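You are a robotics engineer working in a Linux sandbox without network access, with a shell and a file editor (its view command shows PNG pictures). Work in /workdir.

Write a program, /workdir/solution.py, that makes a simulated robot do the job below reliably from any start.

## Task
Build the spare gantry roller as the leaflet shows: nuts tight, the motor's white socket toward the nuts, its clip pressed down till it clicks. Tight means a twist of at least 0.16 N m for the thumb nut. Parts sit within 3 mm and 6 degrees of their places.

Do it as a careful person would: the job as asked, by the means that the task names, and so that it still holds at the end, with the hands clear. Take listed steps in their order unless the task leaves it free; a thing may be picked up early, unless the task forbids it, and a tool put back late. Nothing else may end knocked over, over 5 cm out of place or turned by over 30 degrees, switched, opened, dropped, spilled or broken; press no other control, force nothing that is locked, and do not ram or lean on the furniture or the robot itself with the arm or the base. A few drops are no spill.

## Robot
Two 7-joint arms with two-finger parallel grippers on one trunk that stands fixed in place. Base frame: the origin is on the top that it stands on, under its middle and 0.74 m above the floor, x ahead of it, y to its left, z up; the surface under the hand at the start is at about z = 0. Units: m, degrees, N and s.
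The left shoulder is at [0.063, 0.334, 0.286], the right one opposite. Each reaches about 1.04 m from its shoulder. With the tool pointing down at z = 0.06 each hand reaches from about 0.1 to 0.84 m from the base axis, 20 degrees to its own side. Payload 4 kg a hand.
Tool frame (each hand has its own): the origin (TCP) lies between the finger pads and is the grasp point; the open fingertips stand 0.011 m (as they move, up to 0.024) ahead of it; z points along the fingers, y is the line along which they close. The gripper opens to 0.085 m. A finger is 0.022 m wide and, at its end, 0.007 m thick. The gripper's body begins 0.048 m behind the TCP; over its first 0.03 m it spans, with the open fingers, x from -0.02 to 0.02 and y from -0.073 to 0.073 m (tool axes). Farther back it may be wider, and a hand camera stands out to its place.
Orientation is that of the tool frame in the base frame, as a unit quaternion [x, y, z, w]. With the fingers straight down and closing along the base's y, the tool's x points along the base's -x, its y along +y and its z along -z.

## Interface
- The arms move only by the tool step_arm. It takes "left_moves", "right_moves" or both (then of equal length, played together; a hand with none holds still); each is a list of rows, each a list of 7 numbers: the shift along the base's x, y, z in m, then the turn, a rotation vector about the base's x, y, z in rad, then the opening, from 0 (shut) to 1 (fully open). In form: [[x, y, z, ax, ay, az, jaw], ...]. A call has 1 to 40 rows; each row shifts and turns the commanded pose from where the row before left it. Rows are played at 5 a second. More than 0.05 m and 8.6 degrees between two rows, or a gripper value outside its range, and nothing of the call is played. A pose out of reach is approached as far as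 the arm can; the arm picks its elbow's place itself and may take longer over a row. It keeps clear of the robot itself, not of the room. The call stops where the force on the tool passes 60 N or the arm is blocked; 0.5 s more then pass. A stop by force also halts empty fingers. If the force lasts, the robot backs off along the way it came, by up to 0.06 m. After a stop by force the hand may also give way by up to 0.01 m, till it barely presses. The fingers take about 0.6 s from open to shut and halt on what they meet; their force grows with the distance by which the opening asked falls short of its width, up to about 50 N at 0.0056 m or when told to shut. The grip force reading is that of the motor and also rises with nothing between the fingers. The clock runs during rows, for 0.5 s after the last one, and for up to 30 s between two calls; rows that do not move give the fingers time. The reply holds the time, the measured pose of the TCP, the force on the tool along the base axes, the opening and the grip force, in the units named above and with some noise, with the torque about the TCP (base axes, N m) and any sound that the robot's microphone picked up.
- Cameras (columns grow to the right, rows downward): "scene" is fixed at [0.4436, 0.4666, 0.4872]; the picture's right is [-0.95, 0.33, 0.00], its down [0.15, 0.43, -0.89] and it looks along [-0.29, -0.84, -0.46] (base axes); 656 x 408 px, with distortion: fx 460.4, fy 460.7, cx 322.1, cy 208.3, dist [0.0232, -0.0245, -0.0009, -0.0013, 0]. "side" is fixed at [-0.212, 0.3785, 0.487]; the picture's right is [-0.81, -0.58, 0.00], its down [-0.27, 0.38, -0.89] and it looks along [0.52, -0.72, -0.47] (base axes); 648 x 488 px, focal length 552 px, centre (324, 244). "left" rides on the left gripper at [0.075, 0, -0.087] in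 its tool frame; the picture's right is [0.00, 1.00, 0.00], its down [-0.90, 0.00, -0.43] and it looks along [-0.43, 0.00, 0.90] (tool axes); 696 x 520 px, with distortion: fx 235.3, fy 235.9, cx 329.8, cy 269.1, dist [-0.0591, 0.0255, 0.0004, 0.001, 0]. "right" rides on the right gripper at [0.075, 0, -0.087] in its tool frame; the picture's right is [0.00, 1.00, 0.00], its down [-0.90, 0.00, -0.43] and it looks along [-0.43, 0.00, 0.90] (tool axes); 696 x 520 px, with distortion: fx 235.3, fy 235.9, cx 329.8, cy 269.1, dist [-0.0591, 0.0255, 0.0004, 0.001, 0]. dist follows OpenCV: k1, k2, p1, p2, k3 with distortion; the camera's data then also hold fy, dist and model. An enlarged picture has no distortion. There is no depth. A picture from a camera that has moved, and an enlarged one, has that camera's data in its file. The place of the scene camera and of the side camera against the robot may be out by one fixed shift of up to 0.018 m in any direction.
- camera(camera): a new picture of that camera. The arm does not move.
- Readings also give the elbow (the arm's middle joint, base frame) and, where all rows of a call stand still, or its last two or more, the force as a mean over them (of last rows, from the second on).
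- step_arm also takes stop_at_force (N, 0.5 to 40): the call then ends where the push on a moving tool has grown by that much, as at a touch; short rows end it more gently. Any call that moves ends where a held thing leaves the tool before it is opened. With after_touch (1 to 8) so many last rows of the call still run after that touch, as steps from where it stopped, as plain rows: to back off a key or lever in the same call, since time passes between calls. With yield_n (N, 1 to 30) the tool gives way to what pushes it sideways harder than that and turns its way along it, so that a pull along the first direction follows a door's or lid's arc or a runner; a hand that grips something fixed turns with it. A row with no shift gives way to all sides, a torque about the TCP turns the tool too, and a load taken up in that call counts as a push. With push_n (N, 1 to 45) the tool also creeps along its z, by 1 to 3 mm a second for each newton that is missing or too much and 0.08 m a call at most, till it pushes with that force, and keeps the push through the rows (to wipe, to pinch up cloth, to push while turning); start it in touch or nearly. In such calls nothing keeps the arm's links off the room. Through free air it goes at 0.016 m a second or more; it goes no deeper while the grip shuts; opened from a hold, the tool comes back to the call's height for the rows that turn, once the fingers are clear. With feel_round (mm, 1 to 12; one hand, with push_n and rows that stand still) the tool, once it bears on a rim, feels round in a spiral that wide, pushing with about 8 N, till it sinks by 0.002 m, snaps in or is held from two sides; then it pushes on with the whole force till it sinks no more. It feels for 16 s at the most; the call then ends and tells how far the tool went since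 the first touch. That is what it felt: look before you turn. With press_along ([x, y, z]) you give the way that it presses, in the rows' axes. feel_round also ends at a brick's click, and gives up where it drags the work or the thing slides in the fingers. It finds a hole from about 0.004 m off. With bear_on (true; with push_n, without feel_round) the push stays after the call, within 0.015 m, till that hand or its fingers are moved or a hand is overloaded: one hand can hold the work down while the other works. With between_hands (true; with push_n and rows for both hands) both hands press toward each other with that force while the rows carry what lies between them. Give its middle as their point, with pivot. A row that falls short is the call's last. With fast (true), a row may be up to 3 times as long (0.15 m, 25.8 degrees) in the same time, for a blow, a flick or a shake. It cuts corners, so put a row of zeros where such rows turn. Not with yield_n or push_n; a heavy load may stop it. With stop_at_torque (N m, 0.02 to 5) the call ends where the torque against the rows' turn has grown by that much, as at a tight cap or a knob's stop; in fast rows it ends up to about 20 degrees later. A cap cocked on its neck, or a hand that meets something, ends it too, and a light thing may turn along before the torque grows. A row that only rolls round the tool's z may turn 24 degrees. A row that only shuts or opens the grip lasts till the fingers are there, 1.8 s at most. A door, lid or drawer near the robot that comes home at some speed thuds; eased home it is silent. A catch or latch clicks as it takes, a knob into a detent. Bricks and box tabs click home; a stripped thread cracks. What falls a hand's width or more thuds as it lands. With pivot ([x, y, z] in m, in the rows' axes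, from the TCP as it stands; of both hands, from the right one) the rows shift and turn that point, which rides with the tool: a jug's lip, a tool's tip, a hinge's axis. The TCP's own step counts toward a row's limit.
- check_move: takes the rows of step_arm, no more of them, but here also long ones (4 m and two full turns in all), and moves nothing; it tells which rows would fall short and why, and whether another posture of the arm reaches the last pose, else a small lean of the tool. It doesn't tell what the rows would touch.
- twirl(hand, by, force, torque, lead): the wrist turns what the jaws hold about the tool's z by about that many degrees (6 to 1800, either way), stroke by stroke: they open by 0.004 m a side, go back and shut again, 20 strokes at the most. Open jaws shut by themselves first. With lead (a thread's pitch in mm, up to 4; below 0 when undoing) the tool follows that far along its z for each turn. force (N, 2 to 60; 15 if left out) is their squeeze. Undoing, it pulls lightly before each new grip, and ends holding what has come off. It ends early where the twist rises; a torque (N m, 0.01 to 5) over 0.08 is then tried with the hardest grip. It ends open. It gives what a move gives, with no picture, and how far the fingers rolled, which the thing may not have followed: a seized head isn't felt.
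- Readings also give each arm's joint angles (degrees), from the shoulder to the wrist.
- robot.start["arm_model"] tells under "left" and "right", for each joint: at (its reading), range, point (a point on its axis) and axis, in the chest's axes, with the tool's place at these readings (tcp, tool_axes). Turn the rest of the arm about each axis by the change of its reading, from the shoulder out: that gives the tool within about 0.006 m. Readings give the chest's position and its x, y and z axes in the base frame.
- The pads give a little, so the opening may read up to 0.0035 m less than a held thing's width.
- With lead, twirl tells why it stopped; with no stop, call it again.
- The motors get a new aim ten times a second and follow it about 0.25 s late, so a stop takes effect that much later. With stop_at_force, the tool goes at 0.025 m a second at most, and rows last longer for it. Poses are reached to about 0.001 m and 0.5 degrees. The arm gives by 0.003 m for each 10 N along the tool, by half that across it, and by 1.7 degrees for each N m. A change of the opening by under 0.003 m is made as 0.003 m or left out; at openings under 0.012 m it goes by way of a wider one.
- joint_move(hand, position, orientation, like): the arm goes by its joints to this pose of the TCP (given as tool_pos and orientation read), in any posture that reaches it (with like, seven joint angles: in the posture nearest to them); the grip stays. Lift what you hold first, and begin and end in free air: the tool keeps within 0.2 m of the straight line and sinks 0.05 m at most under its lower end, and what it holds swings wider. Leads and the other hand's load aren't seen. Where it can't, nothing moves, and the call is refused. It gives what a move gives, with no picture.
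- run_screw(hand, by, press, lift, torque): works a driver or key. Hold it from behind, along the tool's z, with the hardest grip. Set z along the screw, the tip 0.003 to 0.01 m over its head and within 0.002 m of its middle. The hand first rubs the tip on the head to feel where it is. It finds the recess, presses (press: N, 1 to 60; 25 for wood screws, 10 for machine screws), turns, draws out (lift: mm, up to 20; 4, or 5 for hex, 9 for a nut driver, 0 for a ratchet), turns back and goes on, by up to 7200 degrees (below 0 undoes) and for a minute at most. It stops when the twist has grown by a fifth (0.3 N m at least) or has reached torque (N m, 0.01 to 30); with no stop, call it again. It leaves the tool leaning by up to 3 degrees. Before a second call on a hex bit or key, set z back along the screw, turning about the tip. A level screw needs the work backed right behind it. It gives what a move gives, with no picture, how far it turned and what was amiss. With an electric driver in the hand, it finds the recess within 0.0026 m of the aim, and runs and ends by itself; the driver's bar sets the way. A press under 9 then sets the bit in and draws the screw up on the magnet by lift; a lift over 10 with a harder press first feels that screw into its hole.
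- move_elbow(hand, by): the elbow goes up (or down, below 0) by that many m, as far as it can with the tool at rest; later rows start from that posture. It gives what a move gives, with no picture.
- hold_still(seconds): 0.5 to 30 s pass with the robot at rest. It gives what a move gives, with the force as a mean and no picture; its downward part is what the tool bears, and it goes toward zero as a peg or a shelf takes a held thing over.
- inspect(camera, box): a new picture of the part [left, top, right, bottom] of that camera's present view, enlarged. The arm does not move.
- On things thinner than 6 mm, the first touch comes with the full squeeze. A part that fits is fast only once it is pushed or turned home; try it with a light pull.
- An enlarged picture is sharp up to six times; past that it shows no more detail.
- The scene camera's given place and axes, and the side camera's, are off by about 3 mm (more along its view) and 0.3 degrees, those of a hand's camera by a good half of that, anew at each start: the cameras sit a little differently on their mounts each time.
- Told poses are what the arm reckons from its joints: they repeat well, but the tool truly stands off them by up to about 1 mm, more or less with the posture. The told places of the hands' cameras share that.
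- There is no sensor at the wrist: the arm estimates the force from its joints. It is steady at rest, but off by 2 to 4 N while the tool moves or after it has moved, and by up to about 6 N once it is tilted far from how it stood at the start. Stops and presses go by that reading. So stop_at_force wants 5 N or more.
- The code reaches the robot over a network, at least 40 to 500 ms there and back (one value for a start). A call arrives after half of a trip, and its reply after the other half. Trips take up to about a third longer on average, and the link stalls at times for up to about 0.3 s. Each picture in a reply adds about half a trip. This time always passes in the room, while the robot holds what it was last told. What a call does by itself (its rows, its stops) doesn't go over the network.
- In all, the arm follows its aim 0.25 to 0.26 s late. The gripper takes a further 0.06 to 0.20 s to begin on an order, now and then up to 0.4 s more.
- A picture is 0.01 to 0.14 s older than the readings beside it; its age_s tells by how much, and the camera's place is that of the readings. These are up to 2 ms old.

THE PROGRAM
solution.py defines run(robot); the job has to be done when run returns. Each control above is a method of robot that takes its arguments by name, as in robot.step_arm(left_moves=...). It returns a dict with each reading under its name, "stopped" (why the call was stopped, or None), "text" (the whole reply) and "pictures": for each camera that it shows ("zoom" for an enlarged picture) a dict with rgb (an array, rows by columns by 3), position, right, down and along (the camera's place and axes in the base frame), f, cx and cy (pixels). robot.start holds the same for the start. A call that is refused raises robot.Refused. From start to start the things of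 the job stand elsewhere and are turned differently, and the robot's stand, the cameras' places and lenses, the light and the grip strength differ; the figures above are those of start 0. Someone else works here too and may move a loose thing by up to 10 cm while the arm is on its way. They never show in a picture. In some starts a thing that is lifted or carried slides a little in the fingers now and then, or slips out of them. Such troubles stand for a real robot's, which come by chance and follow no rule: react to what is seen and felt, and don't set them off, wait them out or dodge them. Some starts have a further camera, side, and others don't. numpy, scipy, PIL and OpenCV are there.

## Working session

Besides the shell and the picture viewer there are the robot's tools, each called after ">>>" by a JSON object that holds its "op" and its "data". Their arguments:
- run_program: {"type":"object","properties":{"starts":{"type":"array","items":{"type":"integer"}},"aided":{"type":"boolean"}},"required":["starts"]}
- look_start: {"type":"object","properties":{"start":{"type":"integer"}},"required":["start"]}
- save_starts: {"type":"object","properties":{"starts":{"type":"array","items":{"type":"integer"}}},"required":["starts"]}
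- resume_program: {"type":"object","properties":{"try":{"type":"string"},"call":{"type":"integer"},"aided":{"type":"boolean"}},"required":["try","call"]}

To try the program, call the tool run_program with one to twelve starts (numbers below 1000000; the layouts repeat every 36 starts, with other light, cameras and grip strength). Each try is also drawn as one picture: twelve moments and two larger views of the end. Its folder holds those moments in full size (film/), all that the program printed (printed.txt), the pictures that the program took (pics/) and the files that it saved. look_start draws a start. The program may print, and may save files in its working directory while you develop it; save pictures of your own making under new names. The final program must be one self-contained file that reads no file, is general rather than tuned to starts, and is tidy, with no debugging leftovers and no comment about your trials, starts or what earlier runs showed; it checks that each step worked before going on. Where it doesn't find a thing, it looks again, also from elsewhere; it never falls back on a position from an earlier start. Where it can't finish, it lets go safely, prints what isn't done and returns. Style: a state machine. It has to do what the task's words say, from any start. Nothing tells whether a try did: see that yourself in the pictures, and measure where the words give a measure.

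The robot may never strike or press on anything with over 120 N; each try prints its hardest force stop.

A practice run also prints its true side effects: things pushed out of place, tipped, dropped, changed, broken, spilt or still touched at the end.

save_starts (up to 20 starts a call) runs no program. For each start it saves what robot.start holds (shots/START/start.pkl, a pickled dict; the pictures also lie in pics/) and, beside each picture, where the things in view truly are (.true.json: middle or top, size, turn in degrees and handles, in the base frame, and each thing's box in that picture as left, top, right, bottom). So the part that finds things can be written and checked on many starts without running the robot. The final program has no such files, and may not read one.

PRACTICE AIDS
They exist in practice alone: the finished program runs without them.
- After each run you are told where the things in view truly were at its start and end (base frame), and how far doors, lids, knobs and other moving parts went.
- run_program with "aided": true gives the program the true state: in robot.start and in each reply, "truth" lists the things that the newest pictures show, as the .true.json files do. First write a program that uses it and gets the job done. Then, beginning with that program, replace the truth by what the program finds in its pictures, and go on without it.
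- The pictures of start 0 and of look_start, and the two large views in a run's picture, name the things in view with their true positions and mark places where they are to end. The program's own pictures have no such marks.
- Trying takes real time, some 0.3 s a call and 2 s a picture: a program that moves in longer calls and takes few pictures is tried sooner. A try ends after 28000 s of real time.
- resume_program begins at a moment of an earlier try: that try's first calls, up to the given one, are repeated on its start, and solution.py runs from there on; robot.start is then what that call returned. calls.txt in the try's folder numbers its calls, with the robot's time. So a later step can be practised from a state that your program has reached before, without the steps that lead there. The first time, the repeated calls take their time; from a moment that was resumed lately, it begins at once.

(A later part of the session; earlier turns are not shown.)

```bash
cd /workdir; cat src/g_grips.py src/h_lookout.py
```

```text
# ---------------------------------------------------------------- grips and the leaflet's steps

@dataclass(eq=False)
class Grip:
    pose: np.ndarray    # the tool in the part's frame
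    width: float
    opening: float      # the gap on the way in and out
    pitch: float
    cost: float
    drop: float         # how far over its seat a ring is let go, where the fingers reach below it


def grip(width, tips, yaw=0, pitch=0, cost=0.0, spare=12, drop=0):
    """The fingertips' middle is at tips (mm); the tool leans by pitch about the closing line."""
    pose = turn("z", yaw) @ shift(*np.array(tips) * MM) @ turn("y", pitch) @ POINT_DOWN @ shift(z=-fingertip(width * MM))
    return Grip(pose, width * MM, (width + spare) * MM, pitch, cost, drop * MM)


def leaning_grips(width, lowest, yaws=(0,), pitches=(0, 15, 30, 45), spare=12):
    """Grips that bring the fingers' lowest corner down to one height, close to the part's axis."""
    grips = []
    for yaw, pitch in itertools.product(yaws, sorted({*pitches, *(-pitch for pitch in pitches)})):
        sine, cosine = np.sin(pitch * DEG), np.cos(pitch * DEG)
        x = np.sign(pitch) * (np.interp(abs(pitch), (15, 45), (5, 1.5)) - 11 * abs(cosine))
        grips.append(grip(width, (x, 0, lowest + np.sign(cosine) * 11 * abs(sine)), yaw, pitch, spare=spare))
    return grips


def edge_grips(width, lowest, yaw=0):
    """Grips with the fingers' edges and little room to spare, for a part that lies close to something."""
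    return [grip(width, (x, 0, lowest), yaw, cost=12, spare=7) for x in (7, -7)]


def laid_down(grips, z=0):
    """The grips from above for a part that lies on its side, about the point z on its axis."""
    return [replace(hold, pose=shift(z=z * MM) @ inverse(ON_SIDE) @ hold.pose, cost=hold.cost + 12) for hold in grips]


def lying_ring_grips(radius, half_height):
    """Grips at 45 degrees, to stand a ring up, and others that only get it out of a tight place."""
    x = min(radius - 9.3, 4)
    z = x - half_height + 0.5
    righting = [grip(2 * radius, (-side * x, 0, z), 0, side * 45, 10, drop=max(9.5 - half_height - z, 0)) for side in (1, -1)]
    return righting + laid_down(leaning_grips(2 * radius, -3, pitches=(0, 25)) + edge_grips(2 * radius, -3)
                                + leaning_grips(2 * half_height + 2, -3, (90,), (0, 25)) + edge_grips(2 * half_height + 2, -3, 90))


GRIPS = {
    SPACER: leaning_grips(16, -3.3) + edge_grips(16, -3.3) + lying_ring_grips(8, 3.5),
    IDLER: leaning_grips(18, -4.5) + edge_grips(18, -4.5) + lying_ring_grips(9, 6),
    WHEEL: leaning_grips(34, -5.5) + edge_grips(34, -3) + lying_ring_grips(17, 7),
    NUT: [grip(28, (0, 0, 3))] + leaning_grips(28, -5, pitches=(15, 30, 45)) + edge_grips(28, 0)
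    + leaning_grips(28, 7, pitches=(135,)) + laid_down(leaning_grips(28, -3, pitches=(0, 25)), 3),
    PLATE: leaning_grips(8, 2, (0, 180), spare=16),
    MOTOR: [grip(42, (0, 0, 21 if abs(pitch) < 90 else 27), yaw, pitch, spare=20)
            for yaw in (0, 180) for pitch in range(-135, 136, 15)]
    + [grip(42, (np.sign(pitch) * 10, 0, 20), yaw, pitch, 5, 24) for yaw in (90, 270) for pitch in (45, -45)],
    CLIP: [grip(49.3, (0, 0, 38), 0, 0, spare=14)] + laid_down(leaning_grips(4, -3, (90, 270), spare=16), CLIP_TOP - 2)
    + [grip(49.3, (-side * depth, 0, z), 0, side * pitch, spare=14) for side in (1, -1)
       for pitch, depth, z in ((45, 0, 38), (65, 3, 36), (90, 6, 36), (115, 3, 40), (135, 0, 44))],
}


def seats(places, height):
    return [shift(x * MM, y * MM, height * MM) for x, y in places]


STEPS = [
    (IDLER, seats(PINS, 37)),
    (SPACER, seats(BOLTS, 21)),
    (WHEEL, seats(BOLTS, 33)),
    (SPACER, seats(BOLTS, 45)),
    (PLATE, seats([(0, 0)], PLATE_TOP)),
    (NUT, seats(BOLTS, PLATE_TOP + 9)),
    (MOTOR, seats([(SEAT_X, 0)], PLATE_TOP)),
    (CLIP, seats([(SEAT_X, 0)], PLATE_TOP)),
]


def twins(shape, pose):
    """The poses in which the part looks and works just the same."""
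    if shape in ROUND and is_upright(pose):
        return [pose @ turn("z", yaw) for yaw in range(0, 360, 15)]
    turned = [pose, pose @ turn("z", 180)] if shape in (*ROUND, CLIP) else [pose]
    return turned + [twin @ ON_HEAD for twin in turned if shape in (WHEEL, IDLER, SPACER)]


def lowest_point(shape, pose):
    return min(solid.corners[:, 2].min() for solid in shape.placed(pose))


def lean_of(tool):
    return np.arccos(np.clip(-tool[2, 2], -1, 1)) / DEG


@dataclass
class Plan:
    part: Part
    hand: Hand
    grip: Grip
    pick: Reach
    place: Reach
    cost: float
    to_seat: bool


class Tactics:
    """Works out which hand takes a part in which grip, so that it can also be set down.

    One of these serves for one decision, since it remembers what it has worked out.
    """

    def __init__(self, planner, hand_costs):
        self.room, self.planner, self.hand_costs = planner.room, planner, hand_costs
        self.known_tools, self.known_reaches = {}, {}

    def shunned(self, tool):
        return sum(15 for failed in self.room.tried if (abs(step_between(failed, tool)) < leeway(15, 15, 12, 25)).all())

    def tools(self, part, pose, hold, rise, slanting):
        """(cost, tool, hover) for each way that the fingers can get at the part in this pose."""
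        clearance = self.room.gauge(part)
        balls = np.vstack([gripper(round(gap / MM))[1][::2] for gap in (hold.opening, hold.width)] + [WRIST_BALLS])
        found = []
        for tool in (twin @ hold.pose for twin in twins(part.shape, pose)):
            if lean_of(tool) < STEEPEST:
                hovers = [(0, shift(z=rise) @ tool)] + [(2, tool @ shift(z=-rise))] * bool(slanting and lean_of(tool) > 8)
                cost, hover = min(((extra + self.planner.hand_cost(clearance, tool, hover, balls), hover)
                                   for extra, hover in hovers), key=lambda option: option[0])
                found.append((cost + self.shunned(tool), tool, hover))
        return [option for option in found if np.isfinite(option[0])]

    def reaches(self, hand, part, pose, hold, picking):
        """The ways in which a hand can take the part from a pose, or bring it there."""
        on_jig = self.room.on_jig(pose)
        key = (part, pose.tobytes(), hold, picking)
        if key not in self.known_tools:
            top = max([BOLT_TIP * MM] + [solid.corners[:, 2].max() for solid in self.room.seated_things()])
            if on_jig and not picking:
                pose = shift(z=hold.drop) @ pose
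            rise = top + 0.02 - lowest_point(part.shape, pose) if on_jig else 0.075
            self.known_tools[key] = self.tools(part, pose, hold, rise, not on_jig)
        if (hand, key) not in self.known_reaches:
            found = [self.planner.reach(hand, self.room.gauge(part), tool, hover, cost) for cost, tool, hover in self.known_tools[key]]
            self.known_reaches[hand, key] = [reach for reach in found if reach]
            if part.shape is NUT and on_jig:
                for reach in self.known_reaches[hand, key]:
                    reach.cost += max(abs(reach.joints[6]) - 50, 0) / 6
        return self.known_reaches[hand, key]

    def transfer(self, part, start, goal, grips, to_seat):
        """The cheapest plan that takes the part from start (None: it is in the hand) to goal, or None."""
        ranked = []
        for hold in grips:
            leans = [min(lean_of(twin @ hold.pose) for twin in twins(part.shape, pose)) for pose in (start, goal) if pose is not None]
            if max(leans) < STEEPEST:
                ranked += [(hold.cost + 0.15 * sum(leans) + cost, hand, hold) for hand, cost in self.hand_costs.items()]
        best, bound = None, np.inf
        for base, hand, hold in sorted(ranked, key=lambda option: option[0]):
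            if base > bound:
                break
            picks = [Reach(hand.pose, hand.pose, hand.joints, 0)] if start is None else self.reaches(hand, part, start, hold, True)
            for pick, place in itertools.product(picks, self.reaches(hand, part, goal, hold, False) if picks else ()):
                moving = 0.6 * travel_time(hand.joints, pick.joints) + 0.6 * travel_time(pick.joints, place.joints)
                cost = base + pick.cost + place.cost + moving
                if best is None or cost < best.cost:
                    best, bound = Plan(part, hand, hold, pick, place, cost, to_seat), cost - min(place.cost, 10) - 3
        return best

    def direct(self, part, start, seat):
        """A nut goes to its bolt only in the upright grip, in which it can be turned."""
        return self.transfer(part, start, seat, GRIPS[part.shape][:1 if part.shape is NUT else None], True)

    def free_spots(self, part):
        """A few bare places on the bench that both arms reach with ease, near the jig and near the part."""
        cells = carry(self.room.jig, grid((-0.12, -0.4), (0.18, 0.45), 0.02)).reshape(-1, 3)
        free = self.room.gauge(part, cap=0.1)(cells[:, None] + (0, 0, 0.008), np.zeros(1))
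        costs = norm(cells - part.pose[:3, 3]) + norm(cells - self.room.jig[:3, 3]) - 12 * free
        for hand in self.planner.hands:
            costs += 6 * np.maximum(0, abs(norm((cells - hand.arm.shoulder)[:, :2]) - 0.47) - 0.19)
        costs[free < norm(part.shape.rims[:, :2]).max() + 0.01] = np.inf
        spots = []
        while len(spots) < 3 and np.isfinite(costs.min()):
            spots.append(cells[costs.argmin()])
            costs[norm(cells - spots[-1]) < 0.12] = np.inf
        return spots

    def detour(self, part, start, seat, grips):
        """A plan that puts the part down where it is easier to take to its seat, or None."""
        shape, stations = part.shape, []
        up = part.pose[2, :3]
        rests = RESTS[shape] + [rest for rest in FALLEN[shape] if up[2] < -0.5 < rest[2, 2] or up @ rest[2, :3] > 0.9]
        for spot, rest in itertools.product(self.free_spots(part), rests):
            for yaw in headings(shape, rest, 45):
                pose = shift(*spot) @ turn("z", yaw) @ rest
                onward = self.direct(part, pose, seat)
                uncertain = (80 if rest[2, 2] > part.pose[2, 2] + 0.5 else 120) + self.planner.dice.uniform(0, 20)
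                stations.append((onward.cost if onward else uncertain, pose))
        plans = []
        for cost, pose in sorted(stations, key=lambda station: station[0]):
            plan = self.transfer(part, start, pose, grips, False)
            if plan:
                plan.cost += cost + 15
                plans.append(plan)
            if len(plans) == 4:
                break
        return min(plans, key=lambda plan: plan.cost, default=None)

    def drag(self, part):
        """A plan to pull the part into the open with the shut fingertips on its top, or None."""
        clearance, balls = self.room.gauge(part), gripper(0)[1]
        body = outline_balls(part.shape, shift(z=0.002) @ part.pose)[:, :3]
        top = max(part.solids(), key=lambda solid: solid.corners[:, 2].max().round(3))
        touch = shift(*top.middle[:2], top.corners[:, 2].max() + 0.001)
        around = raised(top.middle[:2] + circle(top.radius + 0.012, count=16), body[:, 2].min() + 0.002)
        ways = [way for way in raised(circle(0.035, count=16), 0)
                if clearance(body + np.linspace(0.15, 1, 6)[:, None, None] * way, np.zeros(1)).min() > -1.5 * MM]
        ways.sort(key=lambda way: -np.minimum(clearance((around + way)[:, None], np.zeros(1)), 0.003).sum())
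        options = []
        for yaw, (lean, x), y in itertools.product(range(0, 360, 30), ((0, 11), (0, 2), (0, 20), (25, 4), (25, -4)), (0, 5, -5)):
            edge = touch @ turn("z", yaw) @ POINT_DOWN @ shift(x * MM, y * MM)
            tool = edge @ turn("y", -lean) @ shift(-0.011, 0, -fingertip(0))
            cost = self.planner.hand_cost(clearance, tool, shift(z=0.075) @ tool, balls)
            cost += 0.5 * np.hypot(x - 11, y) + 0.2 * lean + self.shunned(tool)
            options += [(cost + extra, hand, tool) for hand, extra in self.hand_costs.items() if np.isfinite(cost)]
        for cost, hand, tool in sorted(options, key=lambda option: option[0])[:60]:
            way = next((way for way in ways if np.isfinite(self.planner.hand_cost(clearance, tool, shift(*way) @ tool, balls))), None)
            pick = None if way is None else self.planner.reach(hand, clearance, tool, shift(z=0.075) @ tool, cost)
            if pick:
                hold = Grip(inverse(part.pose) @ tool, 0, 0, 0, 0, 0)
                return Plan(part, hand, hold, pick, replace(pick, tool=shift(*way) @ tool), pick.cost + 110, False)
        return None

    def choose(self, parts, seat):
        """The plan for the first of the parts that is easy to take, else the best there is, or None."""
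        plans = []
        for part in parts:
            plans += filter(None, [self.direct(part, part.pose, seat)])
            if plans and plans[-1].cost - plans[-1].place.cost < 12:
                break
        if min((plan.cost for plan in plans), default=np.inf) > 55:
            plans += filter(None, (self.detour(part, part.pose, seat, GRIPS[part.shape]) for part in parts[:3]))
        if min((plan.cost for plan in plans), default=np.inf) > 120:
            plans += filter(None, (self.drag(part) for part in parts[:3] if part.shape in ROUND))
        return min(plans, key=lambda plan: plan.cost, default=None)


# ---------------------------------------------------------------- looking with the hands' cameras

class Lookout:
    """Takes the cameras to where they are needed, and keeps the room's list of parts up to date."""

    def __init__(self, planner):
        self.room, self.planner, self.hands = planner.room, planner, planner.hands
        self.stations = []

    def picture(self, hand, points=None, window=None):
        idle = self.planner.other(hand)
        window = window if points is None else hand.window(points)
        return hand.picture(window, self.room.tall_things() + idle.arm.solids(idle.joints))

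    def close_look(self, hand, shape, pose, margin):
        corners = np.vstack([solid.corners for solid in shape.placed(pose)])
        return self.picture(hand, (corners[:, None] + margin * STAR).reshape(-1, 3))

    def take_up(self, hand, gap=FULL_GAP):
        """Makes the hand the working one."""
        self.planner.working = hand
        if not hand.calibrated:
            self.calibrate(hand)
        if abs(hand.gap - gap) > 0.003:
            hand.set_gap(gap)

    def calibrate(self, hand):
        """Finds how the hand's camera really sits, from looks at the board with only the wrist turned."""
        room, arm, sightings = self.room, hand.arm, []
        corners = carry(room.jig, raised(rectangle(-0.092, 0.096, -0.095, 0.095), 0.012))
        blockers = room.seated_things() + BASE.placed(room.jig)
        bearing = np.arctan2(*(room.jig[:3, 3] - arm.shoulder)[1::-1]) / DEG
        options = [(abs(lean) + 100 * abs(x), hand, room.jig @ shift(x) @ turn("z", bearing) @ turn("y", lean) @ shift(z=0.2)
                    @ turn("z", yaw) @ POINT_DOWN) for x in (0, -0.02) for lean in (0, 8, -8, -16) for yaw in range(0, 360, 30)]
        posture = self.planner.quickest(options)[1].joints
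        for roll in np.sign(posture[6] or 1) * np.array([115, 0, -115, -60, 60]):
            joints = np.r_[posture[:6], roll]
            tool = arm.tool_pose(joints)
            if room.gauge()(*arm.balls(joints, WRIST_BALLS))[0] < 0.01:
                continue
            self.planner.travel(hand, Reach(tool, tool, joints, 0))
            hand.settle()
            view = self.picture(hand, corners)
            guess = search([view], JIG, [room.jig], 0.025, 1.5 * MM, room.seated_things())[0][1]
            found = fit([view], BOARD, guess, leeway(5, 5, 1.5, 2), (4, 2.5, 1.5, 1, 0.6), blockers)
            if found.support > 0.5:
                sightings.append((view.pose, inverse(view.pose) @ found.pose))
            if len(sightings) == 3:
                break
        else:
            raise Trouble(f"the {hand.name} camera does not make out the jig")

        def misfit(values):
            mount, jig = nudged(np.eye(4), values[:6]), nudged(room.jig, values[6:])
            errors = [step_between(jig, told @ mount @ seen) / leeway(0.2, 0.4, 0.12, 0.1) for told, seen in sightings]
            return np.concatenate([*errors, values / np.r_[leeway(2, 3, 0.2, 0.2), leeway(30, 1, 0.4, 5)]])

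        values = least_squares(misfit, np.zeros(12), x_scale=MM).x
        hand.camera, hand.calibrated = hand.camera @ nudged(np.eye(4), values[:6]), True
        room.jig = nudged(room.jig, values[6:] * (1, 1, 0, 0, 0, 1))

    def bench_cells(self, spacing):
        cells = carry(self.room.jig, grid(*WORK_AREA, spacing)).reshape(-1, 3)
        return cells[distance_to(self.room.tall_things() + self.room.walls, cells + (0, 0, 0.005), 0.02) > 0.005]

    def station(self, cells, weights, height):
        """The hand and the reach from which the camera shows most of the weighted cells."""
        options, tall = [], self.room.tall_things()
        for place in carry(self.room.jig, grid((-0.2, -0.42), (0.21, 0.43), 0.1)).reshape(-1, 3):
            for yaw in range(0, 360, 45):
                pose = shift(*place[:2], height) @ turn("z", yaw) @ POINT_DOWN
                view = self.hands[0].viewpoint(pose)
                view.blockers = [solid.moved(pose) for solid in gripper(85)[0][4:7] + gripper(85)[0][-4:]]
                repeats = sum(norm(view.eye - eye) < 0.08 for eye in self.stations[-6:])
                options.append((weights[overlooks(view, cells, tall)].sum() / (1 + repeats), pose))
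        most = max(gain for gain, _ in options)
        return self.planner.quickest([(40 * (1 - gain / most) + self.planner.change_cost(hand), hand, pose)
                              for gain, pose in options for hand in self.hands], tries=30)

    def look_around(self, cells, weights, shapes, height=0.35, fallen=False):
        """Looks for parts from one more place, lowers the weights of the cells seen, and gives the views."""
        hand, reach = self.station(cells, weights, height)
        self.take_up(hand)
        self.planner.travel(hand, reach)
        whole = self.picture(hand)
        learn_bench(whole, self.room.jig)
        hand.first_view.bench = whole.bench
        self.stations.append(whole.eye)
        half = whole.size / 6
        middles = np.stack(np.meshgrid(*np.linspace(half, whole.size - half, 13).T), -1).reshape(-1, 2)
        covers = (abs(whole.project(cells) - middles[:, None]) < 0.85 * half).all(2) & overlooks(whole, cells)
        least_gain, views = 0.3 * (covers @ weights).max(), [whole]
        plate_on = any(part.seated and part.shape is PLATE for part in self.room.parts)
        while len(views) < 5 and (covers @ weights).max() > least_gain:
            best = (covers @ weights).argmax()
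            view = self.picture(hand, window=np.r_[middles[best] - half, middles[best] + half])
            for level in [0, 0.014, PLATE_TOP * MM][:1 + fallen * (1 + plate_on)]:
                for part in recognise(view, shapes, self.room, fallen, level):
                    self.room.parts = merged(self.room.parts, part)
            weights[covers[best]] *= 0.1
            self.room.clutter = thinned(self.room.clutter, view)
            view.tones.clear()
            views.append(view)
        return views

    def locate(self, hand, part):
        """A loose part's fit from close by; it may lie higher than was thought, or lean."""
        view = self.close_look(hand, part.shape, part.pose, 0.012)
        blockers = self.room.small_things(part)
        found = pin_down(view, part.shape, part.pose, 0.008, blockers)
        if found.support < 0.65 or lowest_point(part.shape, part.pose) > 0.004:
            other = loose_fit(view, part.shape, found.pose, blockers, (-5, 0, 5, 12), np.vstack([(0, 0), circle(18, count=5)]))
            if other.score > found.score + 0.05 and lowest_point(part.shape, other.pose) > -2 * MM:
                found = other
        if part.shape in ROUND:
            found.pose = despun(found.pose, part.pose)
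        return found

    def in_fingers(self, hand, shape, in_hand):
        """The held part's fit in the tool's frame; it may have slid or turned between the pads."""
        view = self.close_look(hand, shape, hand.pose @ in_hand, 0.008)
        view.pose, view.blockers = hand.camera, hand.solids(np.eye(4))
        play = np.array([4 * MM, 0.2 * MM, 4 * MM, 0.6 * DEG, 8 * DEG, (6 if shape is NUT else 0.4) * DEG])
        spins = [turn("z", yaw) for yaw in (headings(NUT, np.eye(4), 9) if shape is NUT else [0])]
        slides = [shift(x * MM, 0, z * MM) @ shift(z=0.015) @ turn("y", lean) @ shift(z=-0.015)
                  for x, z, lean in itertools.product((-3.5, 0, 3.5), (-2, 1, 6), (-8, 0, 8))]

        def merit(found):
            change = step_between(in_hand, found.pose)
            return found.score - norm(np.r_[change[:3] / MM, change[4] / DEG]) / 70

        rough = [fit([view], shape, slide @ in_hand @ spin, play, (2.5, 1.5, 1)) for slide, spin in zip(slides, itertools.cycle(spins))]
        starts = [in_hand] + [found.pose for found in sorted(rough, key=merit)[-3:]]
        found = max((fit([view], shape, start @ spin, play, (1.2, 0.8, 0.6, 0.4)) for start in starts for spin in spins), key=merit)
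        if shape in ROUND:
            found.pose = despun(found.pose, in_hand)
        return found

    def jig_from(self, hand, held):
        """The jig's pose as the hand's camera has it from here, by the base or by the plate on it."""
        plate = next((part for part in self.room.parts if part.seated and part.shape is PLATE), None)
        shape, offset = (BASE, np.eye(4)) if plate is None else (PLATE, shift(z=PLATE_TOP * MM))
        others = [solid for part in self.room.parts if part.seated and part is not plate for solid in part.solids()]
        view = self.close_look(hand, shape, self.room.jig @ offset, 0.004)
        found = fit([view], shape, self.room.jig @ offset, leeway(2, 1.5, 0.6, 0.6), (2.5, 1.5, 1, 0.6, 0.4), others + held)
        return found.pose @ inverse(offset) if found.support > 0.4 else self.room.jig

    def shows_seated(self, hand, part, seat):
        view, blockers = self.close_look(hand, part.shape, seat, 0.01), self.room.small_things(part)
        starts = [(seat, 0.003)] + [(shift(*offset * MM) @ seat, 0.001) for offset in circle(2, count=6)]
        fits = (pin_down(view, part.shape, start, reach, blockers) for start, reach in starts)
        bounds = leeway(4, 4, 3, 360 if part.shape in ROUND else 6)
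        return any(found.score > 0.5 and (abs(step_between(seat, found.pose)) < bounds).all() for found in fits)

    def on_bolt(self, hand, nut, seat):
        """How far over its seat the nut shows on the bolt, or None."""
        view, blockers = self.close_look(hand, NUT, seat, 0.015), self.room.small_things(nut)
        found = best_of(pin_down(view, NUT, shift(z=rise * MM) @ seat, 0.002, blockers) for rise in range(0, 10, 2))
        return (found.pose - seat)[2, 3] if found.score > 0.5 and norm((found.pose - seat)[:2, 3]) < 0.004 else None

    def on_seat(self, hand, part, seat):
        """Whether a picture shows the part sitting on the seat: from here, or else from other sides."""
        for _ in range(2):
            if self.shows_seated(hand, part, seat):
                return True
            poses = [shift(*seat[:2, 3], 0.17) @ turn("z", yaw) @ POINT_DOWN for yaw in range(0, 360, 30)]
            self.planner.travel(*self.planner.quickest([(0, hand, pose) for pose in poses if pose[:3, 0] @ hand.pose[:3, 0] < 0.3]))
            hand.settle()
        return self.shows_seated(hand, part, seat)
```

```bash
cd /workdir; cat src/i_job.py
```

```text
# ---------------------------------------------------------------- the job

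PATIENCE = 12       # setbacks with one part before the job is given up
NUT_TWIST = 0.25    # N m that must be felt; tight is 0.16
NUT_TRAVEL = 6.9 * MM
NUT_LEAD = 1.25 * MM / 360
NUT_GAP = 0.035     # of the fingers between two strokes


class Job:
    """The state machine. Each state is a method that returns the next one."""

    def __init__(self, robot):
        self.link = Link(robot)
        self.hands = [Hand(name, self.link) for name in HANDS]
        self.room = Room()
        self.planner = Planner(self.room, self.hands)
        self.lookout = Lookout(self.planner)
        self.todo = [(shape, seat) for shape, places in STEPS for seat in places]
        self.surveyed, self.setbacks = False, 0
        self.plan = None
        self.in_hand = None     # the held part's pose in the tool's frame
        self.goal = None        # the pose in which it is to be let go
        self.turned = 0         # degrees that the present nut has gone down its bolt
        self.last_seen = None   # where a part was before it went missing
        self.unfinished = None  # the state that goes on with a part that is on the jig already

    def work(self, state):
        while state:
            try:
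                state = state()
            except Trouble as trouble:
                print(f"{state.__name__}: {trouble}")
                self.setbacks += 1
                state = self.recover if self.setbacks <= PATIENCE else self.give_up

    # -- what the states need to know

    @property
    def hand(self):
        return self.planner.working

    @property
    def seat(self):
        return self.room.jig @ self.todo[0][1]

    def wanted(self, shape):
        return sum(each is shape for each, _ in self.todo)

    def loose(self, shape):
        parts = [part for part in self.room.parts if part.shape is shape and not part.seated]
        return sorted(parts, key=lambda part: -part.score)[:self.wanted(shape)]

    def missing(self, least_score=0.0):
        return [shape for shape in STOCK if sum(part.score > least_score for part in self.loose(shape)) < self.wanted(shape)]

    def holding(self):
        hand = self.hand
        return (self.in_hand is not None and hand.gap > hand.jaw * FULL_GAP + 0.5 * MM
                and abs(hand.gap - self.plan.grip.width) < 4 * MM)

    def lose(self, part):
        self.room.parts = [other for other in self.room.parts if other is not part]
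        self.last_seen, self.unfinished = part.pose[:3, 3], None

    def doubt(self, part):
        self.room.ghosts.append(part)
        self.lose(part)

    def entry(self):
        """How far over its goal the held part first has to fit."""
        shape = self.plan.part.shape
        if not self.plan.to_seat:
            return 0.005
        if shape in (MOTOR, CLIP):
            return 0.0092 if shape is MOTOR else 0.048
        return (PIN_TIP if shape is IDLER else BOLT_TIP) * MM - lowest_point(shape, self.goal)

    def withdraw(self, reach, rise=0.0):
        """Takes the hand straight back as far as the reach's hover, or higher."""
        hand, way = self.hand, reach.hover[:3, 3] - reach.tool[:3, 3]
        share = (reach.hover[2, 3] - hand.order[2, 3]) / way[2]
        if share > 0:
            hover = shift(*share * way) @ hand.order
            hand.move((shift(*0.08 * share * way) @ hand.order, 0.003), (hover, 0.02), (shift(z=rise) @ hover, 0.025))

    # -- finding

    def orient(self):
        """Finds the jig, the leaflet and the walls before an arm comes down."""
        room = self.room
        near = [hand.first_view for hand in self.hands]
        fixed = [View(picture) for name, picture in self.link.robot.start["pictures"].items() if name not in HANDS]
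        room.jig = find_jig(near + fixed)
        for step in ((-0.06, 0.1, 0.05), (0, -0.2, 0), (-0.08, 0.1, 0.05)):
            if room.jig is None:
                for hand in self.hands[::1 if step[1] > 0 else -1]:
                    hand.move((shift(*step) @ hand.order, 0.025))
                near = [hand.picture() for hand in self.hands]
                room.jig = find_jig(near)
        if room.jig is None:
            return self.give_up
        for view, hand in zip(near, self.hands):
            learn_bench(view, room.jig)
            hand.first_view.bench = view.bench
        room.furniture = [find_leaflet(near, room.jig), NEXT_WORKPLACE.moved(room.jig)]
        for view in near:
            view.blockers += room.furniture
        room.walls = find_walls(near, room.jig)
        return self.survey

    def survey(self):
        """Lists the parts on the bench and maps what else stands there."""
        cells = self.lookout.bench_cells(0.03)
        weights = np.exp(-((carry(inverse(self.room.jig), cells)[:, :2] / (0.4, 0.6)) ** 2).sum(1))
        views = []
        for station in range(7):
            if station < 3 or self.missing():
                views += self.lookout.look_around(cells, weights, STOCK, fallen=station > 4)
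        self.room.clutter = map_clutter(views, self.room)
        self.surveyed = True
        return self.choose

    def seek(self):
        """Looks for a missing part: first around where it was, then farther and farther off."""
        cells = self.lookout.bench_cells(0.02)
        middle = self.room.jig[:3, 3] if self.last_seen is None else self.last_seen
        spread = norm((cells - middle)[:, :2])
        weights = np.exp(-(spread / 0.12) ** 2) + 0.02 * np.exp(-spread / 0.3)
        shape, self.last_seen = self.todo[0][0], None
        shapes = [each for each in STOCK if each is shape or each in self.missing()]
        for station in range(7):
            self.lookout.look_around(cells, weights, shapes, 0.25 if station < 2 else 0.33, fallen=True)
            if shape not in self.missing(0.62 - 0.05 * station):
                return self.choose
        raise Trouble(f"a {shape.name} is not to be seen")

    # -- fetching

    def choose(self):
        if not self.todo:
            return self.finish
        self.plan = None
        parts = self.loose(self.todo[0][0])
        if not parts or self.last_seen is not None:
            return self.seek
        parts = [part for part in parts if self.room.on_jig(part.pose) and self.setbacks < PATIENCE / 2] or parts
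        parts.sort(key=lambda part: norm(part.pose[:3, 3] - self.hand.pose[:3, 3]))
        tactics = Tactics(self.planner, {hand: self.planner.change_cost(hand) for hand in self.hands})
        self.plan = tactics.choose(parts, self.seat)
        if self.plan is None:
            self.doubt(parts[0])
            raise Trouble(f"no way to take a {parts[0].shape.name}")
        return self.approach

    def approach(self):
        plan, part = self.plan, self.plan.part
        self.lookout.take_up(plan.hand, plan.grip.opening)
        self.room.tried.append(plan.pick.tool)
        self.planner.travel(plan.hand, plan.pick, later=[plan.place.joints])
        found = self.lookout.locate(plan.hand, part)
        if found.score < 0.5 and found.support * found.seen < 0.7:
            self.doubt(part)
            raise Trouble(f"the {part.shape.name} is not where it was")
        change, correction = step_between(part.pose, found.pose), found.pose @ inverse(part.pose)
        part.pose = found.pose
        if (abs(change) > leeway(6, 6, 6, 8)).any():
            self.room.tried.pop()
            self.setbacks += 0.5
            return self.choose if self.setbacks <= PATIENCE else self.give_up
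        plan.pick.tool, plan.pick.hover = correction @ plan.pick.tool, correction @ plan.pick.hover
        return self.pick if plan.grip.width else self.drag

    def drag(self):
        plan, hand = self.plan, self.hand
        way = (plan.place.tool - plan.pick.tool)[:2, 3]
        self.lose(plan.part)
        try:
            if hand.feel((shift(z=0.004) @ plan.pick.tool, 0.005), (shift(z=-0.005) @ plan.pick.tool, 0.001)):
                hand.play(hand.still(3) + hand.rows(hand.order, shift(*way) @ hand.order, 0.003), push_n=8)
        finally:
            self.withdraw(plan.pick, 0.015)
        self.setbacks += 1
        return self.seek if self.setbacks <= PATIENCE else self.give_up

    def pick(self):
        plan, hand = self.plan, self.hand
        tool, hover = plan.pick.tool, plan.pick.hover
        try:
            if hand.feel((shift(*0.7 * (hover - tool)[:3, 3]) @ tool, 0.005), (tool, 0.005), force=8):
                if hand.pose[2, 3] - tool[2, 3] > 0.004:
                    raise Trouble("the fingers met something")
                rise = 0.002 + fingertip(plan.grip.width) - fingertip(plan.grip.opening)
                hand.move((shift(z=hand.pose[2, 3] + rise - hand.order[2, 3]) @ hand.order, 0.003))
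            self.in_hand = inverse(plan.grip.pose)
            hand.set_gap(0)
            if not self.holding():
                self.in_hand = None
                hand.set_gap(plan.grip.opening)
                self.lose(plan.part)
                raise Trouble(f"the fingers did not get the {plan.part.shape.name}")
        finally:
            self.withdraw(plan.pick, 0.015)
        return self.bring

    def bring(self):
        plan, hand, place = self.plan, self.hand, self.plan.place
        self.room.tried.append(place.tool)
        sides = (SWEEP, -SWEEP) if plan.part.shape is NUT and plan.to_seat else ()
        later = [hand.arm.rolled(place.joints, place.tool, np.linspace(0, side, 8))[-1] for side in sides]
        self.planner.travel(hand, place, plan.part, self.in_hand, later)
        return self.aim

    # -- seating

    def aim(self):
        """Measures the part in the fingers and its seat with one camera from one place."""
        plan, hand, shape = self.plan, self.hand, self.plan.part.shape
        held = self.lookout.in_fingers(hand, shape, self.in_hand)
        if held.support > 0.35:
            self.in_hand = held.pose
        self.goal = plan.place.tool @ inverse(plan.grip.pose)
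        if plan.to_seat:
            jig = self.lookout.jig_from(hand, shape.placed(hand.pose @ self.in_hand))
            mouth = np.r_[self.goal[:2, 3], BOLT_TIP * MM]
            offset = carry(jig @ inverse(self.room.jig), mouth) - mouth
            self.goal = nudged(self.goal, np.r_[offset, 0, 0, spin_to(self.room.jig, jig) * DEG])
        return self.insert

    def insert(self):
        plan, hand, shape = self.plan, self.hand, self.plan.part.shape
        tool, entry = self.goal @ inverse(self.in_hand), self.entry()
        height = hand.order[2, 3] - tool[2, 3]
        legs = [(max(height - 0.004, entry + 0.008), 5), (entry + 0.002, 5), (entry - 0.003, 2)]
        legs += [(0.003, 5)] * bool(entry > 0.008) + [(-0.001, 2)]
        hand.feel(*((shift(z=rise) @ tool, pace * MM) for rise, pace in legs))
        if plan.to_seat and shape is NUT:
            return self.start_nut
        allowed = {PLATE: 0.0025, MOTOR: 0.0025, CLIP: 0.0035}.get(shape, max(entry - 0.006, 0.0025))
        if plan.to_seat and hand.pose[2, 3] - tool[2, 3] > allowed:
            hand.play(hand.still(3), push_n=8, feel_round=3, press_along=[0, 0, -1])
        if hand.pose[2, 3] - tool[2, 3] > (allowed if plan.to_seat else 0.006):
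            raise Trouble(f"the {shape.name} does not go down")
        if plan.to_seat and shape is CLIP and self.setbacks < PATIENCE / 2 and not self.lookout.shows_seated(hand, plan.part, self.goal):
            raise Trouble("the clip does not stand in its slots")
        return self.release

    def start_nut(self):
        """Turns the held nut about its bolt, with a light push, until it is on the thread."""
        hand = self.hand
        miss = (hand.pose @ self.in_hand)[2, 3] - NUT_TRAVEL - self.goal[2, 3]
        if abs(miss) > 0.003:
            raise Trouble("the nut is not on the bolt's tip")
        self.goal = self.plan.part.pose = shift(z=miss) @ self.goal
        onward = self.nut_range()[1]
        pushed = inverse(self.goal) @ shift(z=-1.2 * MM) @ hand.order
        hand.move(*((self.goal @ turn("z", -angle) @ pushed, 0.005) for angle in range(0, onward + 1, 8)))
        self.in_hand, self.turned, self.unfinished = None, onward, self.revisit
        hand.set_gap(NUT_GAP)
        return self.run_down

    def nut_rise(self):
        return max(NUT_TRAVEL - self.turned * NUT_LEAD, 0)

    def nut_range(self):
        lowest = shift(z=max(self.nut_rise() - 2 * SWEEP * NUT_LEAD, 0)) @ self.plan.place.tool
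        return self.planner.roll_range(self.hand, self.plan.part, lowest, NUT_GAP)

    def stroke(self, gap, most, steps):
        """Takes a new grip on the nut and turns it on, the last of the way in these steps.

        Tells whether the fingers rode over its lobes, as they do once it stands fast, and the greatest twist.
        """
        hand = self.hand
        back, onward = self.nut_range()
        angle = min(onward - back, most)
        if angle <= sum(steps):
            raise Trouble("no room to turn the nut")
        middle = shift(z=self.nut_rise()) @ self.goal @ self.plan.grip.pose
        start = middle @ turn("z", onward - angle)
        hand.check(hand.play(hand.roll(onward - angle - spin_to(middle, hand.order))
                             + hand.rows(despun(hand.order, start), start, 0.005)))
        rows = hand.jaws(gap) + hand.rows(start, shift(z=-angle * NUT_LEAD) @ start, 0.005)
        gaps, twists = [], []
        for step in (angle - sum(steps), *steps):
            hand.check(hand.play(rows + hand.roll(step)))
            rows, self.turned = [], self.turned + step
            gaps.append(hand.gap)
            twists.append(hand.reading("wrist_torque")[2])
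        hand.set_gap(NUT_GAP)
        if abs(gaps[-1] - self.plan.grip.width) > 1.8 * MM:
            raise Trouble("the fingers lost the nut")
        return np.ptp(gaps) > 0.45 * MM, max(twists)

    def run_down(self):
        """Spins the nut down in a light grip, which slips before it can do harm."""
        share = self.turned * NUT_LEAD / NUT_TRAVEL
        if share > 1.3:
            raise Trouble("the nut does not come down")
        fast, _ = self.stroke(0.0255, 2 * SWEEP, (12, 12) if share > 0.75 else ())
        return self.tighten if fast else self.run_down

    def tighten(self):
        """Turns the nut in a firm grip, and if need be in the hardest, until it withstands the twist."""
        for gap in (0.0235, 0, 0):
            fast, twist = self.stroke(gap, 48, (6,) * 7)
            if not fast:
                return self.run_down
            if twist > NUT_TWIST:
                self.withdraw(self.plan.place, 0.02)
                return self.verify
        raise Trouble("the nut does not come tight")

    def revisit(self):
        """Backs off a nut that is on its bolt, sees how far down it is, and comes to it again."""
        plan, hand = self.plan, self.hand
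        hand.set_gap(NUT_GAP)
        self.withdraw(plan.place, 0.02)
        self.planner.travel(hand, plan.place)
        rise = self.lookout.on_bolt(hand, plan.part, self.goal)
        if rise is None:
            self.lose(plan.part)
            raise Trouble("the nut is off its bolt")
        self.turned = (NUT_TRAVEL - np.clip(rise, 0, NUT_TRAVEL)) / NUT_LEAD
        tool = shift(z=self.nut_rise()) @ self.goal @ plan.grip.pose
        if hand.feel((shift(z=0.02) @ tool, 0.005), (tool, 0.003)):
            raise Trouble("the fingers met something")
        return self.run_down

    def release(self):
        plan, hand = self.plan, self.hand
        self.in_hand, plan.part.pose = None, self.goal
        if plan.to_seat:
            self.unfinished = self.press if plan.part.shape is CLIP else self.verify
        hand.set_gap(plan.grip.opening)
        self.withdraw(plan.place, 0.02)
        if plan.to_seat:
            return self.unfinished
        self.setbacks += 1
        return self.choose if self.setbacks <= PATIENCE else self.give_up

    def press(self):
        """Presses on the clip with the shut fingertips, harder and harder, until it is heard to click."""
        top = shift(*self.goal[:3, 3]) @ shift(z=CLIP_TOP * MM + fingertip(0))
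        tools = [top @ turn("z", yaw) @ POINT_DOWN for yaw in range(0, 360, 30)]
        hand, reach = self.planner.quickest([(self.planner.change_cost(hand), hand, tool) for tool in tools for hand in self.hands], 0.04)
        self.lookout.take_up(hand, 0)
        self.planner.travel(hand, reach)
        try:
            hand.feel((reach.tool, 0.003))
            for force in (15, 25, 35, 45):
                if not self.link.clicked and hand.pose[2, 3] - reach.tool[2, 3] < 0.007:
                    hand.play(hand.still(8), push_n=force)
        finally:
            self.withdraw(reach, 0.02)
        hand.set_gap(FULL_GAP)
        return self.verify

    def verify(self):
        part = self.plan.part
        if not self.lookout.on_seat(self.hand, part, self.seat):
            if part.shape is not NUT:
                self.lose(part)
            raise Trouble(f"the {part.shape.name} is not on its seat")
        if part.shape is CLIP and not self.link.clicked:
            raise Trouble("the clip has not clicked")
        part.pose, part.seated = self.seat, True
        self.room.parts = [other for other in self.room.parts if other.seated or not overlap(other, part)]
        self.todo.pop(0)
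        self.room.tried.clear()
        self.setbacks, self.unfinished, self.link.clicked = 0, None, False
        return self.choose

    # -- setbacks and endings

    def recover(self):
        """Gets the hand clear, and goes on from what it still holds."""
        plan, hand = self.plan, self.hand
        if not self.surveyed:
            return self.orient if self.room.jig is None else self.survey
        if self.in_hand is None:
            return self.unfinished or self.choose
        at_seat = plan.to_seat and norm((hand.pose @ self.in_hand - self.seat)[:2, 3]) < 0.01
        if not self.holding():
            plan.part.pose, self.in_hand = hand.pose @ self.in_hand, None
            self.withdraw(plan.place if at_seat else plan.pick, 0.02)
            hand.set_gap(plan.grip.opening)
            if at_seat:
                return self.verify
            self.lose(plan.part)
            return self.seek
        if norm((hand.pose - plan.place.tool)[:2, 3]) < 0.03:
            self.withdraw(plan.place)
        tactics = Tactics(self.planner, {hand: 0})
        onward = tactics.transfer(plan.part, None, self.seat, [plan.grip], True) if plan.to_seat else None
        if onward is None or self.setbacks % 4 > 2:
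            onward = tactics.detour(plan.part, None, self.seat, [plan.grip]) or onward
        self.plan = onward or plan
        return self.bring

    def finish(self):
        with contextlib.suppress(Trouble):
            self.hand.move((shift(z=0.05) @ self.hand.order, 0.02))
        print("The gantry roller is built.")

    def give_up(self):
        """Lowers whatever is held until it rests, lets go, and tells what is left to do."""
        hand = self.hand
        with contextlib.suppress(Trouble):
            if self.holding():
                start = hand.order
                hand.feel((shift(z=-lowest_point(self.plan.part.shape, start @ self.in_hand)) @ start, 0.005))
                hand.set_gap(self.plan.grip.opening)
                hand.move((start, 0.02))
        print("Not done:", ", ".join(shape.name for shape, _ in self.todo))


def run(robot):
    job = Job(robot)
    job.work(job.orient)
```

```bash
cd /workdir; cat src/d_arms.py
```

```text
# ---------------------------------------------------------------- the robot

class Trouble(Exception):
    """A step did not work out."""


class Refusal(Trouble):
    """The robot would not make a move."""


FULL_GAP = 0.0853
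POINT_DOWN = np.diag([-1.0, 1, -1, 1])
CAMERA = shift(0.075, 0, -0.087) @ turn("y", -25.46) @ turn("z", 90)    # in the tool's frame, as built
STAR = unit(np.array([way for way in itertools.product((-1.0, 0, 1), repeat=3) if any(way)]))
WRIST_BALLS = np.array(
    [(0, 0, z, 44) for z in (-112, -135, -160, -190, -220, -250, -280)] + [(-41, 0, z, 19) for z in (-86, -101, -116)]
    + [(81, 0, -97, 24), (55, 0, -100, 18)] + [(58, y, z, 27) for y in (-26, 0, 26) for z in (-140, -165)]) * MM


def fingertip(gap):
    """How far the fingertips stand ahead of the TCP."""
    return 0.011 + 0.93 * (np.sqrt(0.057 ** 2 - (gap / 2 - 0.005) ** 2) - 0.0429)


@functools.lru_cache(maxsize=None)
def gripper(gap_mm):
    """The gripper at an opening, in the tool frame: as solids and as balls (x, y, z, radius)."""
    inner, tip, link = gap_mm / 2, fingertip(gap_mm * MM) / MM, 62 + 11 * gap_mm / 85
    sections = np.array([(11, inner, inner + 7, tip), (11, inner, inner + 7, tip - 5),
                         (11, inner, inner + 12, tip - 7), (11, inner, inner + 18, tip - 34),
                         (15, inner + 2, inner + 28, tip - 42), (19, 8, link, -65), (19, 0, link, -90)])
    solids, balls = [box(-20, 20, -40, 40, -92, -48)], [WRIST_BALLS]
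    for side, (lower, upper) in itertools.product((1, -1), zip(sections, sections[1:])):
        ends = [raised(rectangle(-half, half, y0, y1), z) * (1, side, 1) * MM for half, y0, y1, z in (lower, upper)]
        solids.append(Solid(np.vstack(ends)))
        spacing, radius = (6, 0) if upper[3] > tip - 35 else (14, 2 * MM)
        for share in np.arange(0, 1, 1 / np.ceil((lower[3] - upper[3]) / spacing / 1.5)):
            corners = ends[0] + share * (ends[1] - ends[0])
            for a, b in zip(corners, np.roll(corners, 1, 0)):
                points = np.linspace(a, b, int(np.ceil(norm(b - a) / MM / spacing)), endpoint=False)
                balls.append(raised(points, radius))
    return solids, np.vstack(balls)


def rod(start, end, radius):
    return Solid(np.vstack([start + radius * STAR, end + radius * STAR]))


def turns(axis, angles):
    skew = np.cross(np.eye(3), axis)
    angles = np.asarray(angles)[..., None, None]
    return np.eye(3) + np.sin(angles) * skew + (1 - np.cos(angles)) * (skew @ skew)


class Arm:
    """The kinematics of one arm. Joint angles are in degrees, one posture to a row."""

    def __init__(self, model, chest):
        points = np.array([*model["point"], model["tcp"]]) + chest
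        axes, tool = unit(np.array(model["axis"], float)), np.array(model["tool_axes"]).T
        for j, angle in enumerate(model["at"]):
            back = turns(axes[j], -angle * DEG)
            points[j + 1:] = (points[j + 1:] - points[j]) @ back.T + points[j]
            axes[j + 1:] = axes[j + 1:] @ back.T
            tool = back @ tool
        self.points, self.axes, self.tool = points, axes.round(), tool.round()
        self.limits = np.array(model["range"])
        self.shoulder = np.array([*points[0, :2], points[1, 2]])
        self.upper, self.fore, self.wrist = np.diff(points[1::2, 2])

    def chain(self, joints):
        """The joints' places with the TCP last, the joints' axes, and the tool's axes."""
        joints = np.atleast_2d(joints) * DEG
        spin, places, axes = np.eye(3), [np.tile(self.points[0], (len(joints), 1))], []
        for j in range(7):
            spin = spin @ turns(self.axes[j], joints[:, j])
            axes.append(spin @ self.axes[j])
            places.append(places[-1] + spin @ (self.points[j + 1] - self.points[j]))
        return np.stack(places, 1), np.stack(axes, 1), spin @ self.tool

    def tool_pose(self, joints):
        places, _, tools = self.chain(joints)
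        return frame(tools[0], places[0, 7])

    def solve(self, joints, pose):
        """The postures nearest to the given ones that reach the pose, and whether they do."""
        for _ in range(5):
            places, axes, tools = self.chain(joints)
            spin = Rotation.from_matrix(pose[:3, :3] @ tools.transpose(0, 2, 1)).as_rotvec()
            error = np.c_[pose[:3, 3] - places[:, 7], spin]
            rates = np.concatenate([np.cross(axes, places[:, 7:] - places[:, :7]), axes], 2)
            normal = rates.transpose(0, 2, 1) @ rates + 1e-5 * np.eye(6)
            joints = joints + (rates @ np.linalg.solve(normal, error[..., None]))[..., 0] / DEG
        return joints, norm(error) < 2e-3

    def postures(self, pose, swivels=np.arange(-60, 61, 12.0)):
        """Elbow-up postures for the pose, and how far each swings the elbow aside."""
        span = pose[:3, 3] - pose[:3, 2] * self.wrist - self.shoulder
        length, along = norm(span), unit(span)
        if not self.upper - self.fore + 0.01 < length < self.upper + self.fore - 0.012:
            return np.zeros((0, 7)), np.zeros(0)
        ahead = (self.upper ** 2 - self.fore ** 2 + length ** 2) / (2 * length)
        side = unit(np.cross((0, 0, 1), along))
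        aside = np.outer(np.cos(swivels * DEG), np.cross(along, side)) + np.outer(np.sin(swivels * DEG), side)
        elbows = np.tile(ahead * along + np.sqrt(self.upper ** 2 - ahead ** 2) * aside, (2, 1))
        lean = np.repeat((1, -1), len(swivels))
        y_axis, z_axis = np.eye(3)[1:]
        first = np.arctan2(lean * elbows[:, 1], lean * elbows[:, 0])
        second = lean * np.arccos(np.clip(elbows[:, 2] / self.upper, -1, 1))
        spin = turns(z_axis, first) @ turns(y_axis, second)
        fore = np.einsum("nji,nj->ni", spin, span - elbows)
        third, fourth = np.arctan2(fore[:, 1], fore[:, 0]), np.arccos(np.clip(fore[:, 2] / self.fore, -1, 1))
        rest = (spin @ turns(z_axis, third) @ turns(y_axis, fourth)).transpose(0, 2, 1) @ pose[:3, :3] @ self.tool.T
        joints = np.c_[first, second, third, fourth, np.arctan2(rest[:, 1, 2], rest[:, 0, 2]),
                       np.arccos(np.clip(rest[:, 2, 2], -1, 1)), np.arctan2(rest[:, 2, 1], -rest[:, 2, 0])]
        joints, reached = self.solve(joints / DEG * self.axes.sum(1), pose)
        keep = reached & (self.slack(joints) > 1.5) & (abs(joints[:, 2]) < 120)
        return joints[keep], abs(np.tile(swivels, 2))[keep]

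    def rolled(self, joints, pose, rolls):
        """The postures that the arm picks by itself while the tool rolls from the pose through these angles."""
        postures = [joints[None]]
        for roll in rolls:
            postures.append(self.solve(postures[-1], pose @ turn("z", roll))[0])
        return np.vstack(postures)[1:]

    def slack(self, joints, margins=0):
        return (np.minimum(joints - self.limits[:, 0], self.limits[:, 1] - joints) - margins).min(-1)

    def balls(self, joints, tool_balls):
        """Centres and radii of balls that cover the links and the given balls of the tool."""
        places, _, tools = self.chain(joints)
        links = [places[:, a] + share * (places[:, b] - places[:, a])
                 for a, b, shares in ((1, 3, (0.45, 0.6, 0.75, 0.88, 1)), (3, 5, (0.17, 0.34, 0.5, 0.67, 0.84, 1)))
                 for share in shares]
        held = tool_balls[:, :3] @ tools.transpose(0, 2, 1) + places[:, 7:]
        radii = np.r_[0.06, 0.06, 0.064, 0.07, 0.075, 0.07, 0.06, 0.055, 0.055, 0.06, 0.062, tool_balls[:, 3]]
        return np.concatenate([np.stack(links, 1), held], 1), radii

    def solids(self, joints):
        places, _, tools = self.chain(joints)
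        shoulder, elbow, wrist, tcp = places[0, 1::2]
        ahead, camera = tools[0, :, 2], tools[0, :, 0]
        return [rod(shoulder, elbow, 0.066), rod(elbow, wrist, 0.06), rod(wrist, tcp - 0.1 * ahead, 0.05),
                rod(tcp - 0.15 * ahead + 0.03 * camera, tcp - 0.04 * ahead, 0.075)]


class Link:
    """The line to the robot, with its latest readings."""

    def __init__(self, robot):
        self.robot, self.readings = robot, dict(robot.start)
        self.clicked = False    # whether a catch has been heard to take

    def call(self, control, **arguments):
        try:
            reply = getattr(self.robot, control)(**arguments)
        except self.robot.Refused as refusal:
            raise Refusal(f"{control} was refused: {refusal}") from refusal
        self.readings.update(reply)
        self.clicked |= bool(re.search("heard:.*(snap|click)", reply["text"]))
        return reply


class Hand:
    """One arm with its gripper and its camera."""

    def __init__(self, name, link):
        self.name, self.link = name, link
        start = link.robot.start
        self.arm = Arm(start["arm_model"][name], np.array(start["chest position"]))
        self.jaw = min(1.0, self.gap / FULL_GAP)
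        self.first_view = View(start["pictures"][name], blockers=self.solids())
        self.offset = step_between(self.first_view.pose, self.pose @ CAMERA)    # of the camera's told places
        self.camera, self.calibrated = CAMERA, False
        self.order = self.pose    # the pose last commanded, from which further rows count

    def reading(self, name):
        return np.array(self.link.readings[f"{self.name}_{name}"], float)

    @property
    def pose(self):
        return frame(Rotation.from_quat(self.reading("orientation")).as_matrix(), self.reading("tool_pos"))

    @property
    def joints(self):
        return self.reading("joint angles")

    @property
    def gap(self):
        return float(self.reading("finger_gap"))

    def solids(self, pose=None, gap=None):
        parts = gripper(round((self.gap if gap is None else gap) / MM))[0]
        return [solid.moved(self.pose if pose is None else pose) for solid in parts]

    def rows(self, start, goal, pace):
        step = step_between(start, goal)
        count = int(np.ceil(max(norm(step[:3]) / pace, norm(step[3:]) / (8.1 * DEG), 1)))
        return [[*map(float, step / count), self.jaw]] * count

    def play(self, rows, **options):
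        """Plays rows; returns the first reply that tells of a stop, or else the last."""
        for first in range(0, len(rows), 40):
            batch = rows[first:first + 40]
            reply = self.link.call("step_arm", **{self.name + "_moves": batch}, **options)
            path = list(itertools.accumulate(np.repeat(np.array(batch)[:, :6] / 10, 10, 0), nudged, initial=self.order))
            if reply["stopped"]:
                nearest = min(path, key=lambda pose: norm(step_between(pose, self.pose) * (1, 1, 1, 0.1, 0.1, 0.1)))
                self.order = nearest if "row's line" in reply["stopped"] else self.pose
                break
            self.order = self.pose if "push_n" in options else path[-1]
        return reply

    def still(self, count):
        return [[0.0] * 6 + [self.jaw]] * count

    def jaws(self, gap):
        """The row that brings the fingers to a gap, which later rows then keep."""
        self.jaw = float(np.clip(gap / FULL_GAP, 0, 1))
        return self.still(1)

    def roll(self, degrees, pace=16):
        """Rows that roll the tool about its z."""
        count = max(int(np.ceil(abs(degrees) / pace)), 1)
        return [[0.0] * 3 + [*map(float, self.order[:3, 2] * degrees * DEG / count), self.jaw]] * count

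    def through(self, legs):
        poses = [self.order] + [pose for pose, _ in legs]
        return [row for start, (goal, pace) in zip(poses, legs) for row in self.rows(start, goal, pace)]

    def check(self, reply):
        if reply["stopped"]:
            raise Trouble(f"the {self.name} arm was stopped: {reply['stopped']}")

    def move(self, *legs):
        """Moves straight through (pose, metres per row) legs."""
        self.check(self.play(self.through(legs)))

    def feel(self, *legs, force=6):
        """Moves likewise, but slowly and only up to a touch; tells whether there was one."""
        reply = self.play(self.through(legs) + self.still(1), stop_at_force=force)
        if "as much as was asked" in (reply["stopped"] or ""):
            return True
        self.check(reply)
        if norm(step_between(self.order, self.pose)[:3]) > 5 * MM:
            raise Trouble(f"the {self.name} arm fell short")
        return False

    def set_gap(self, gap):
        self.play(self.jaws(gap) + self.still(1))

    def swing(self, pose, joints):
        reply = self.link.call("joint_move", hand=self.name, position=pose[:3, 3].tolist(), like=joints.tolist(),
                               orientation=Rotation.from_matrix(pose[:3, :3]).as_quat().tolist())
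        self.order = self.pose if reply["stopped"] else pose
        self.check(reply)

    def settle(self):
        self.link.call("hold_still", seconds=0.5)

    def viewpoint(self, pose):
        """The camera as it would stand at a pose of the tool, for planning a picture."""
        view = copy.copy(self.first_view)
        view.pose = pose @ self.camera
        return view

    def window(self, points):
        """The box, shaped like the picture and at least a sixth of it, that holds the points."""
        view = self.viewpoint(self.pose)
        pixels = view.project(points)
        half = view.size * np.clip((np.ptp(pixels, axis=0) / view.size).max(), 1 / 6, 1) / 2
        middle = np.clip((pixels.min(0) + pixels.max(0)) / 2, half, view.size - half)
        return np.r_[middle - half, middle + half]

    def picture(self, window=None, blockers=()):
        if window is None:
            picture = self.link.call("camera", camera=self.name)["pictures"][self.name]
        else:
            corners = [int(round(value)) for value in window]
            picture = self.link.call("inspect", camera=self.name, box=corners)["pictures"]["zoom"]
        view = View(picture, self.first_view.bench, [*self.solids(), *blockers])
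        view.pose = nudged(view.pose, self.offset) @ inverse(CAMERA) @ self.camera
        return view
```

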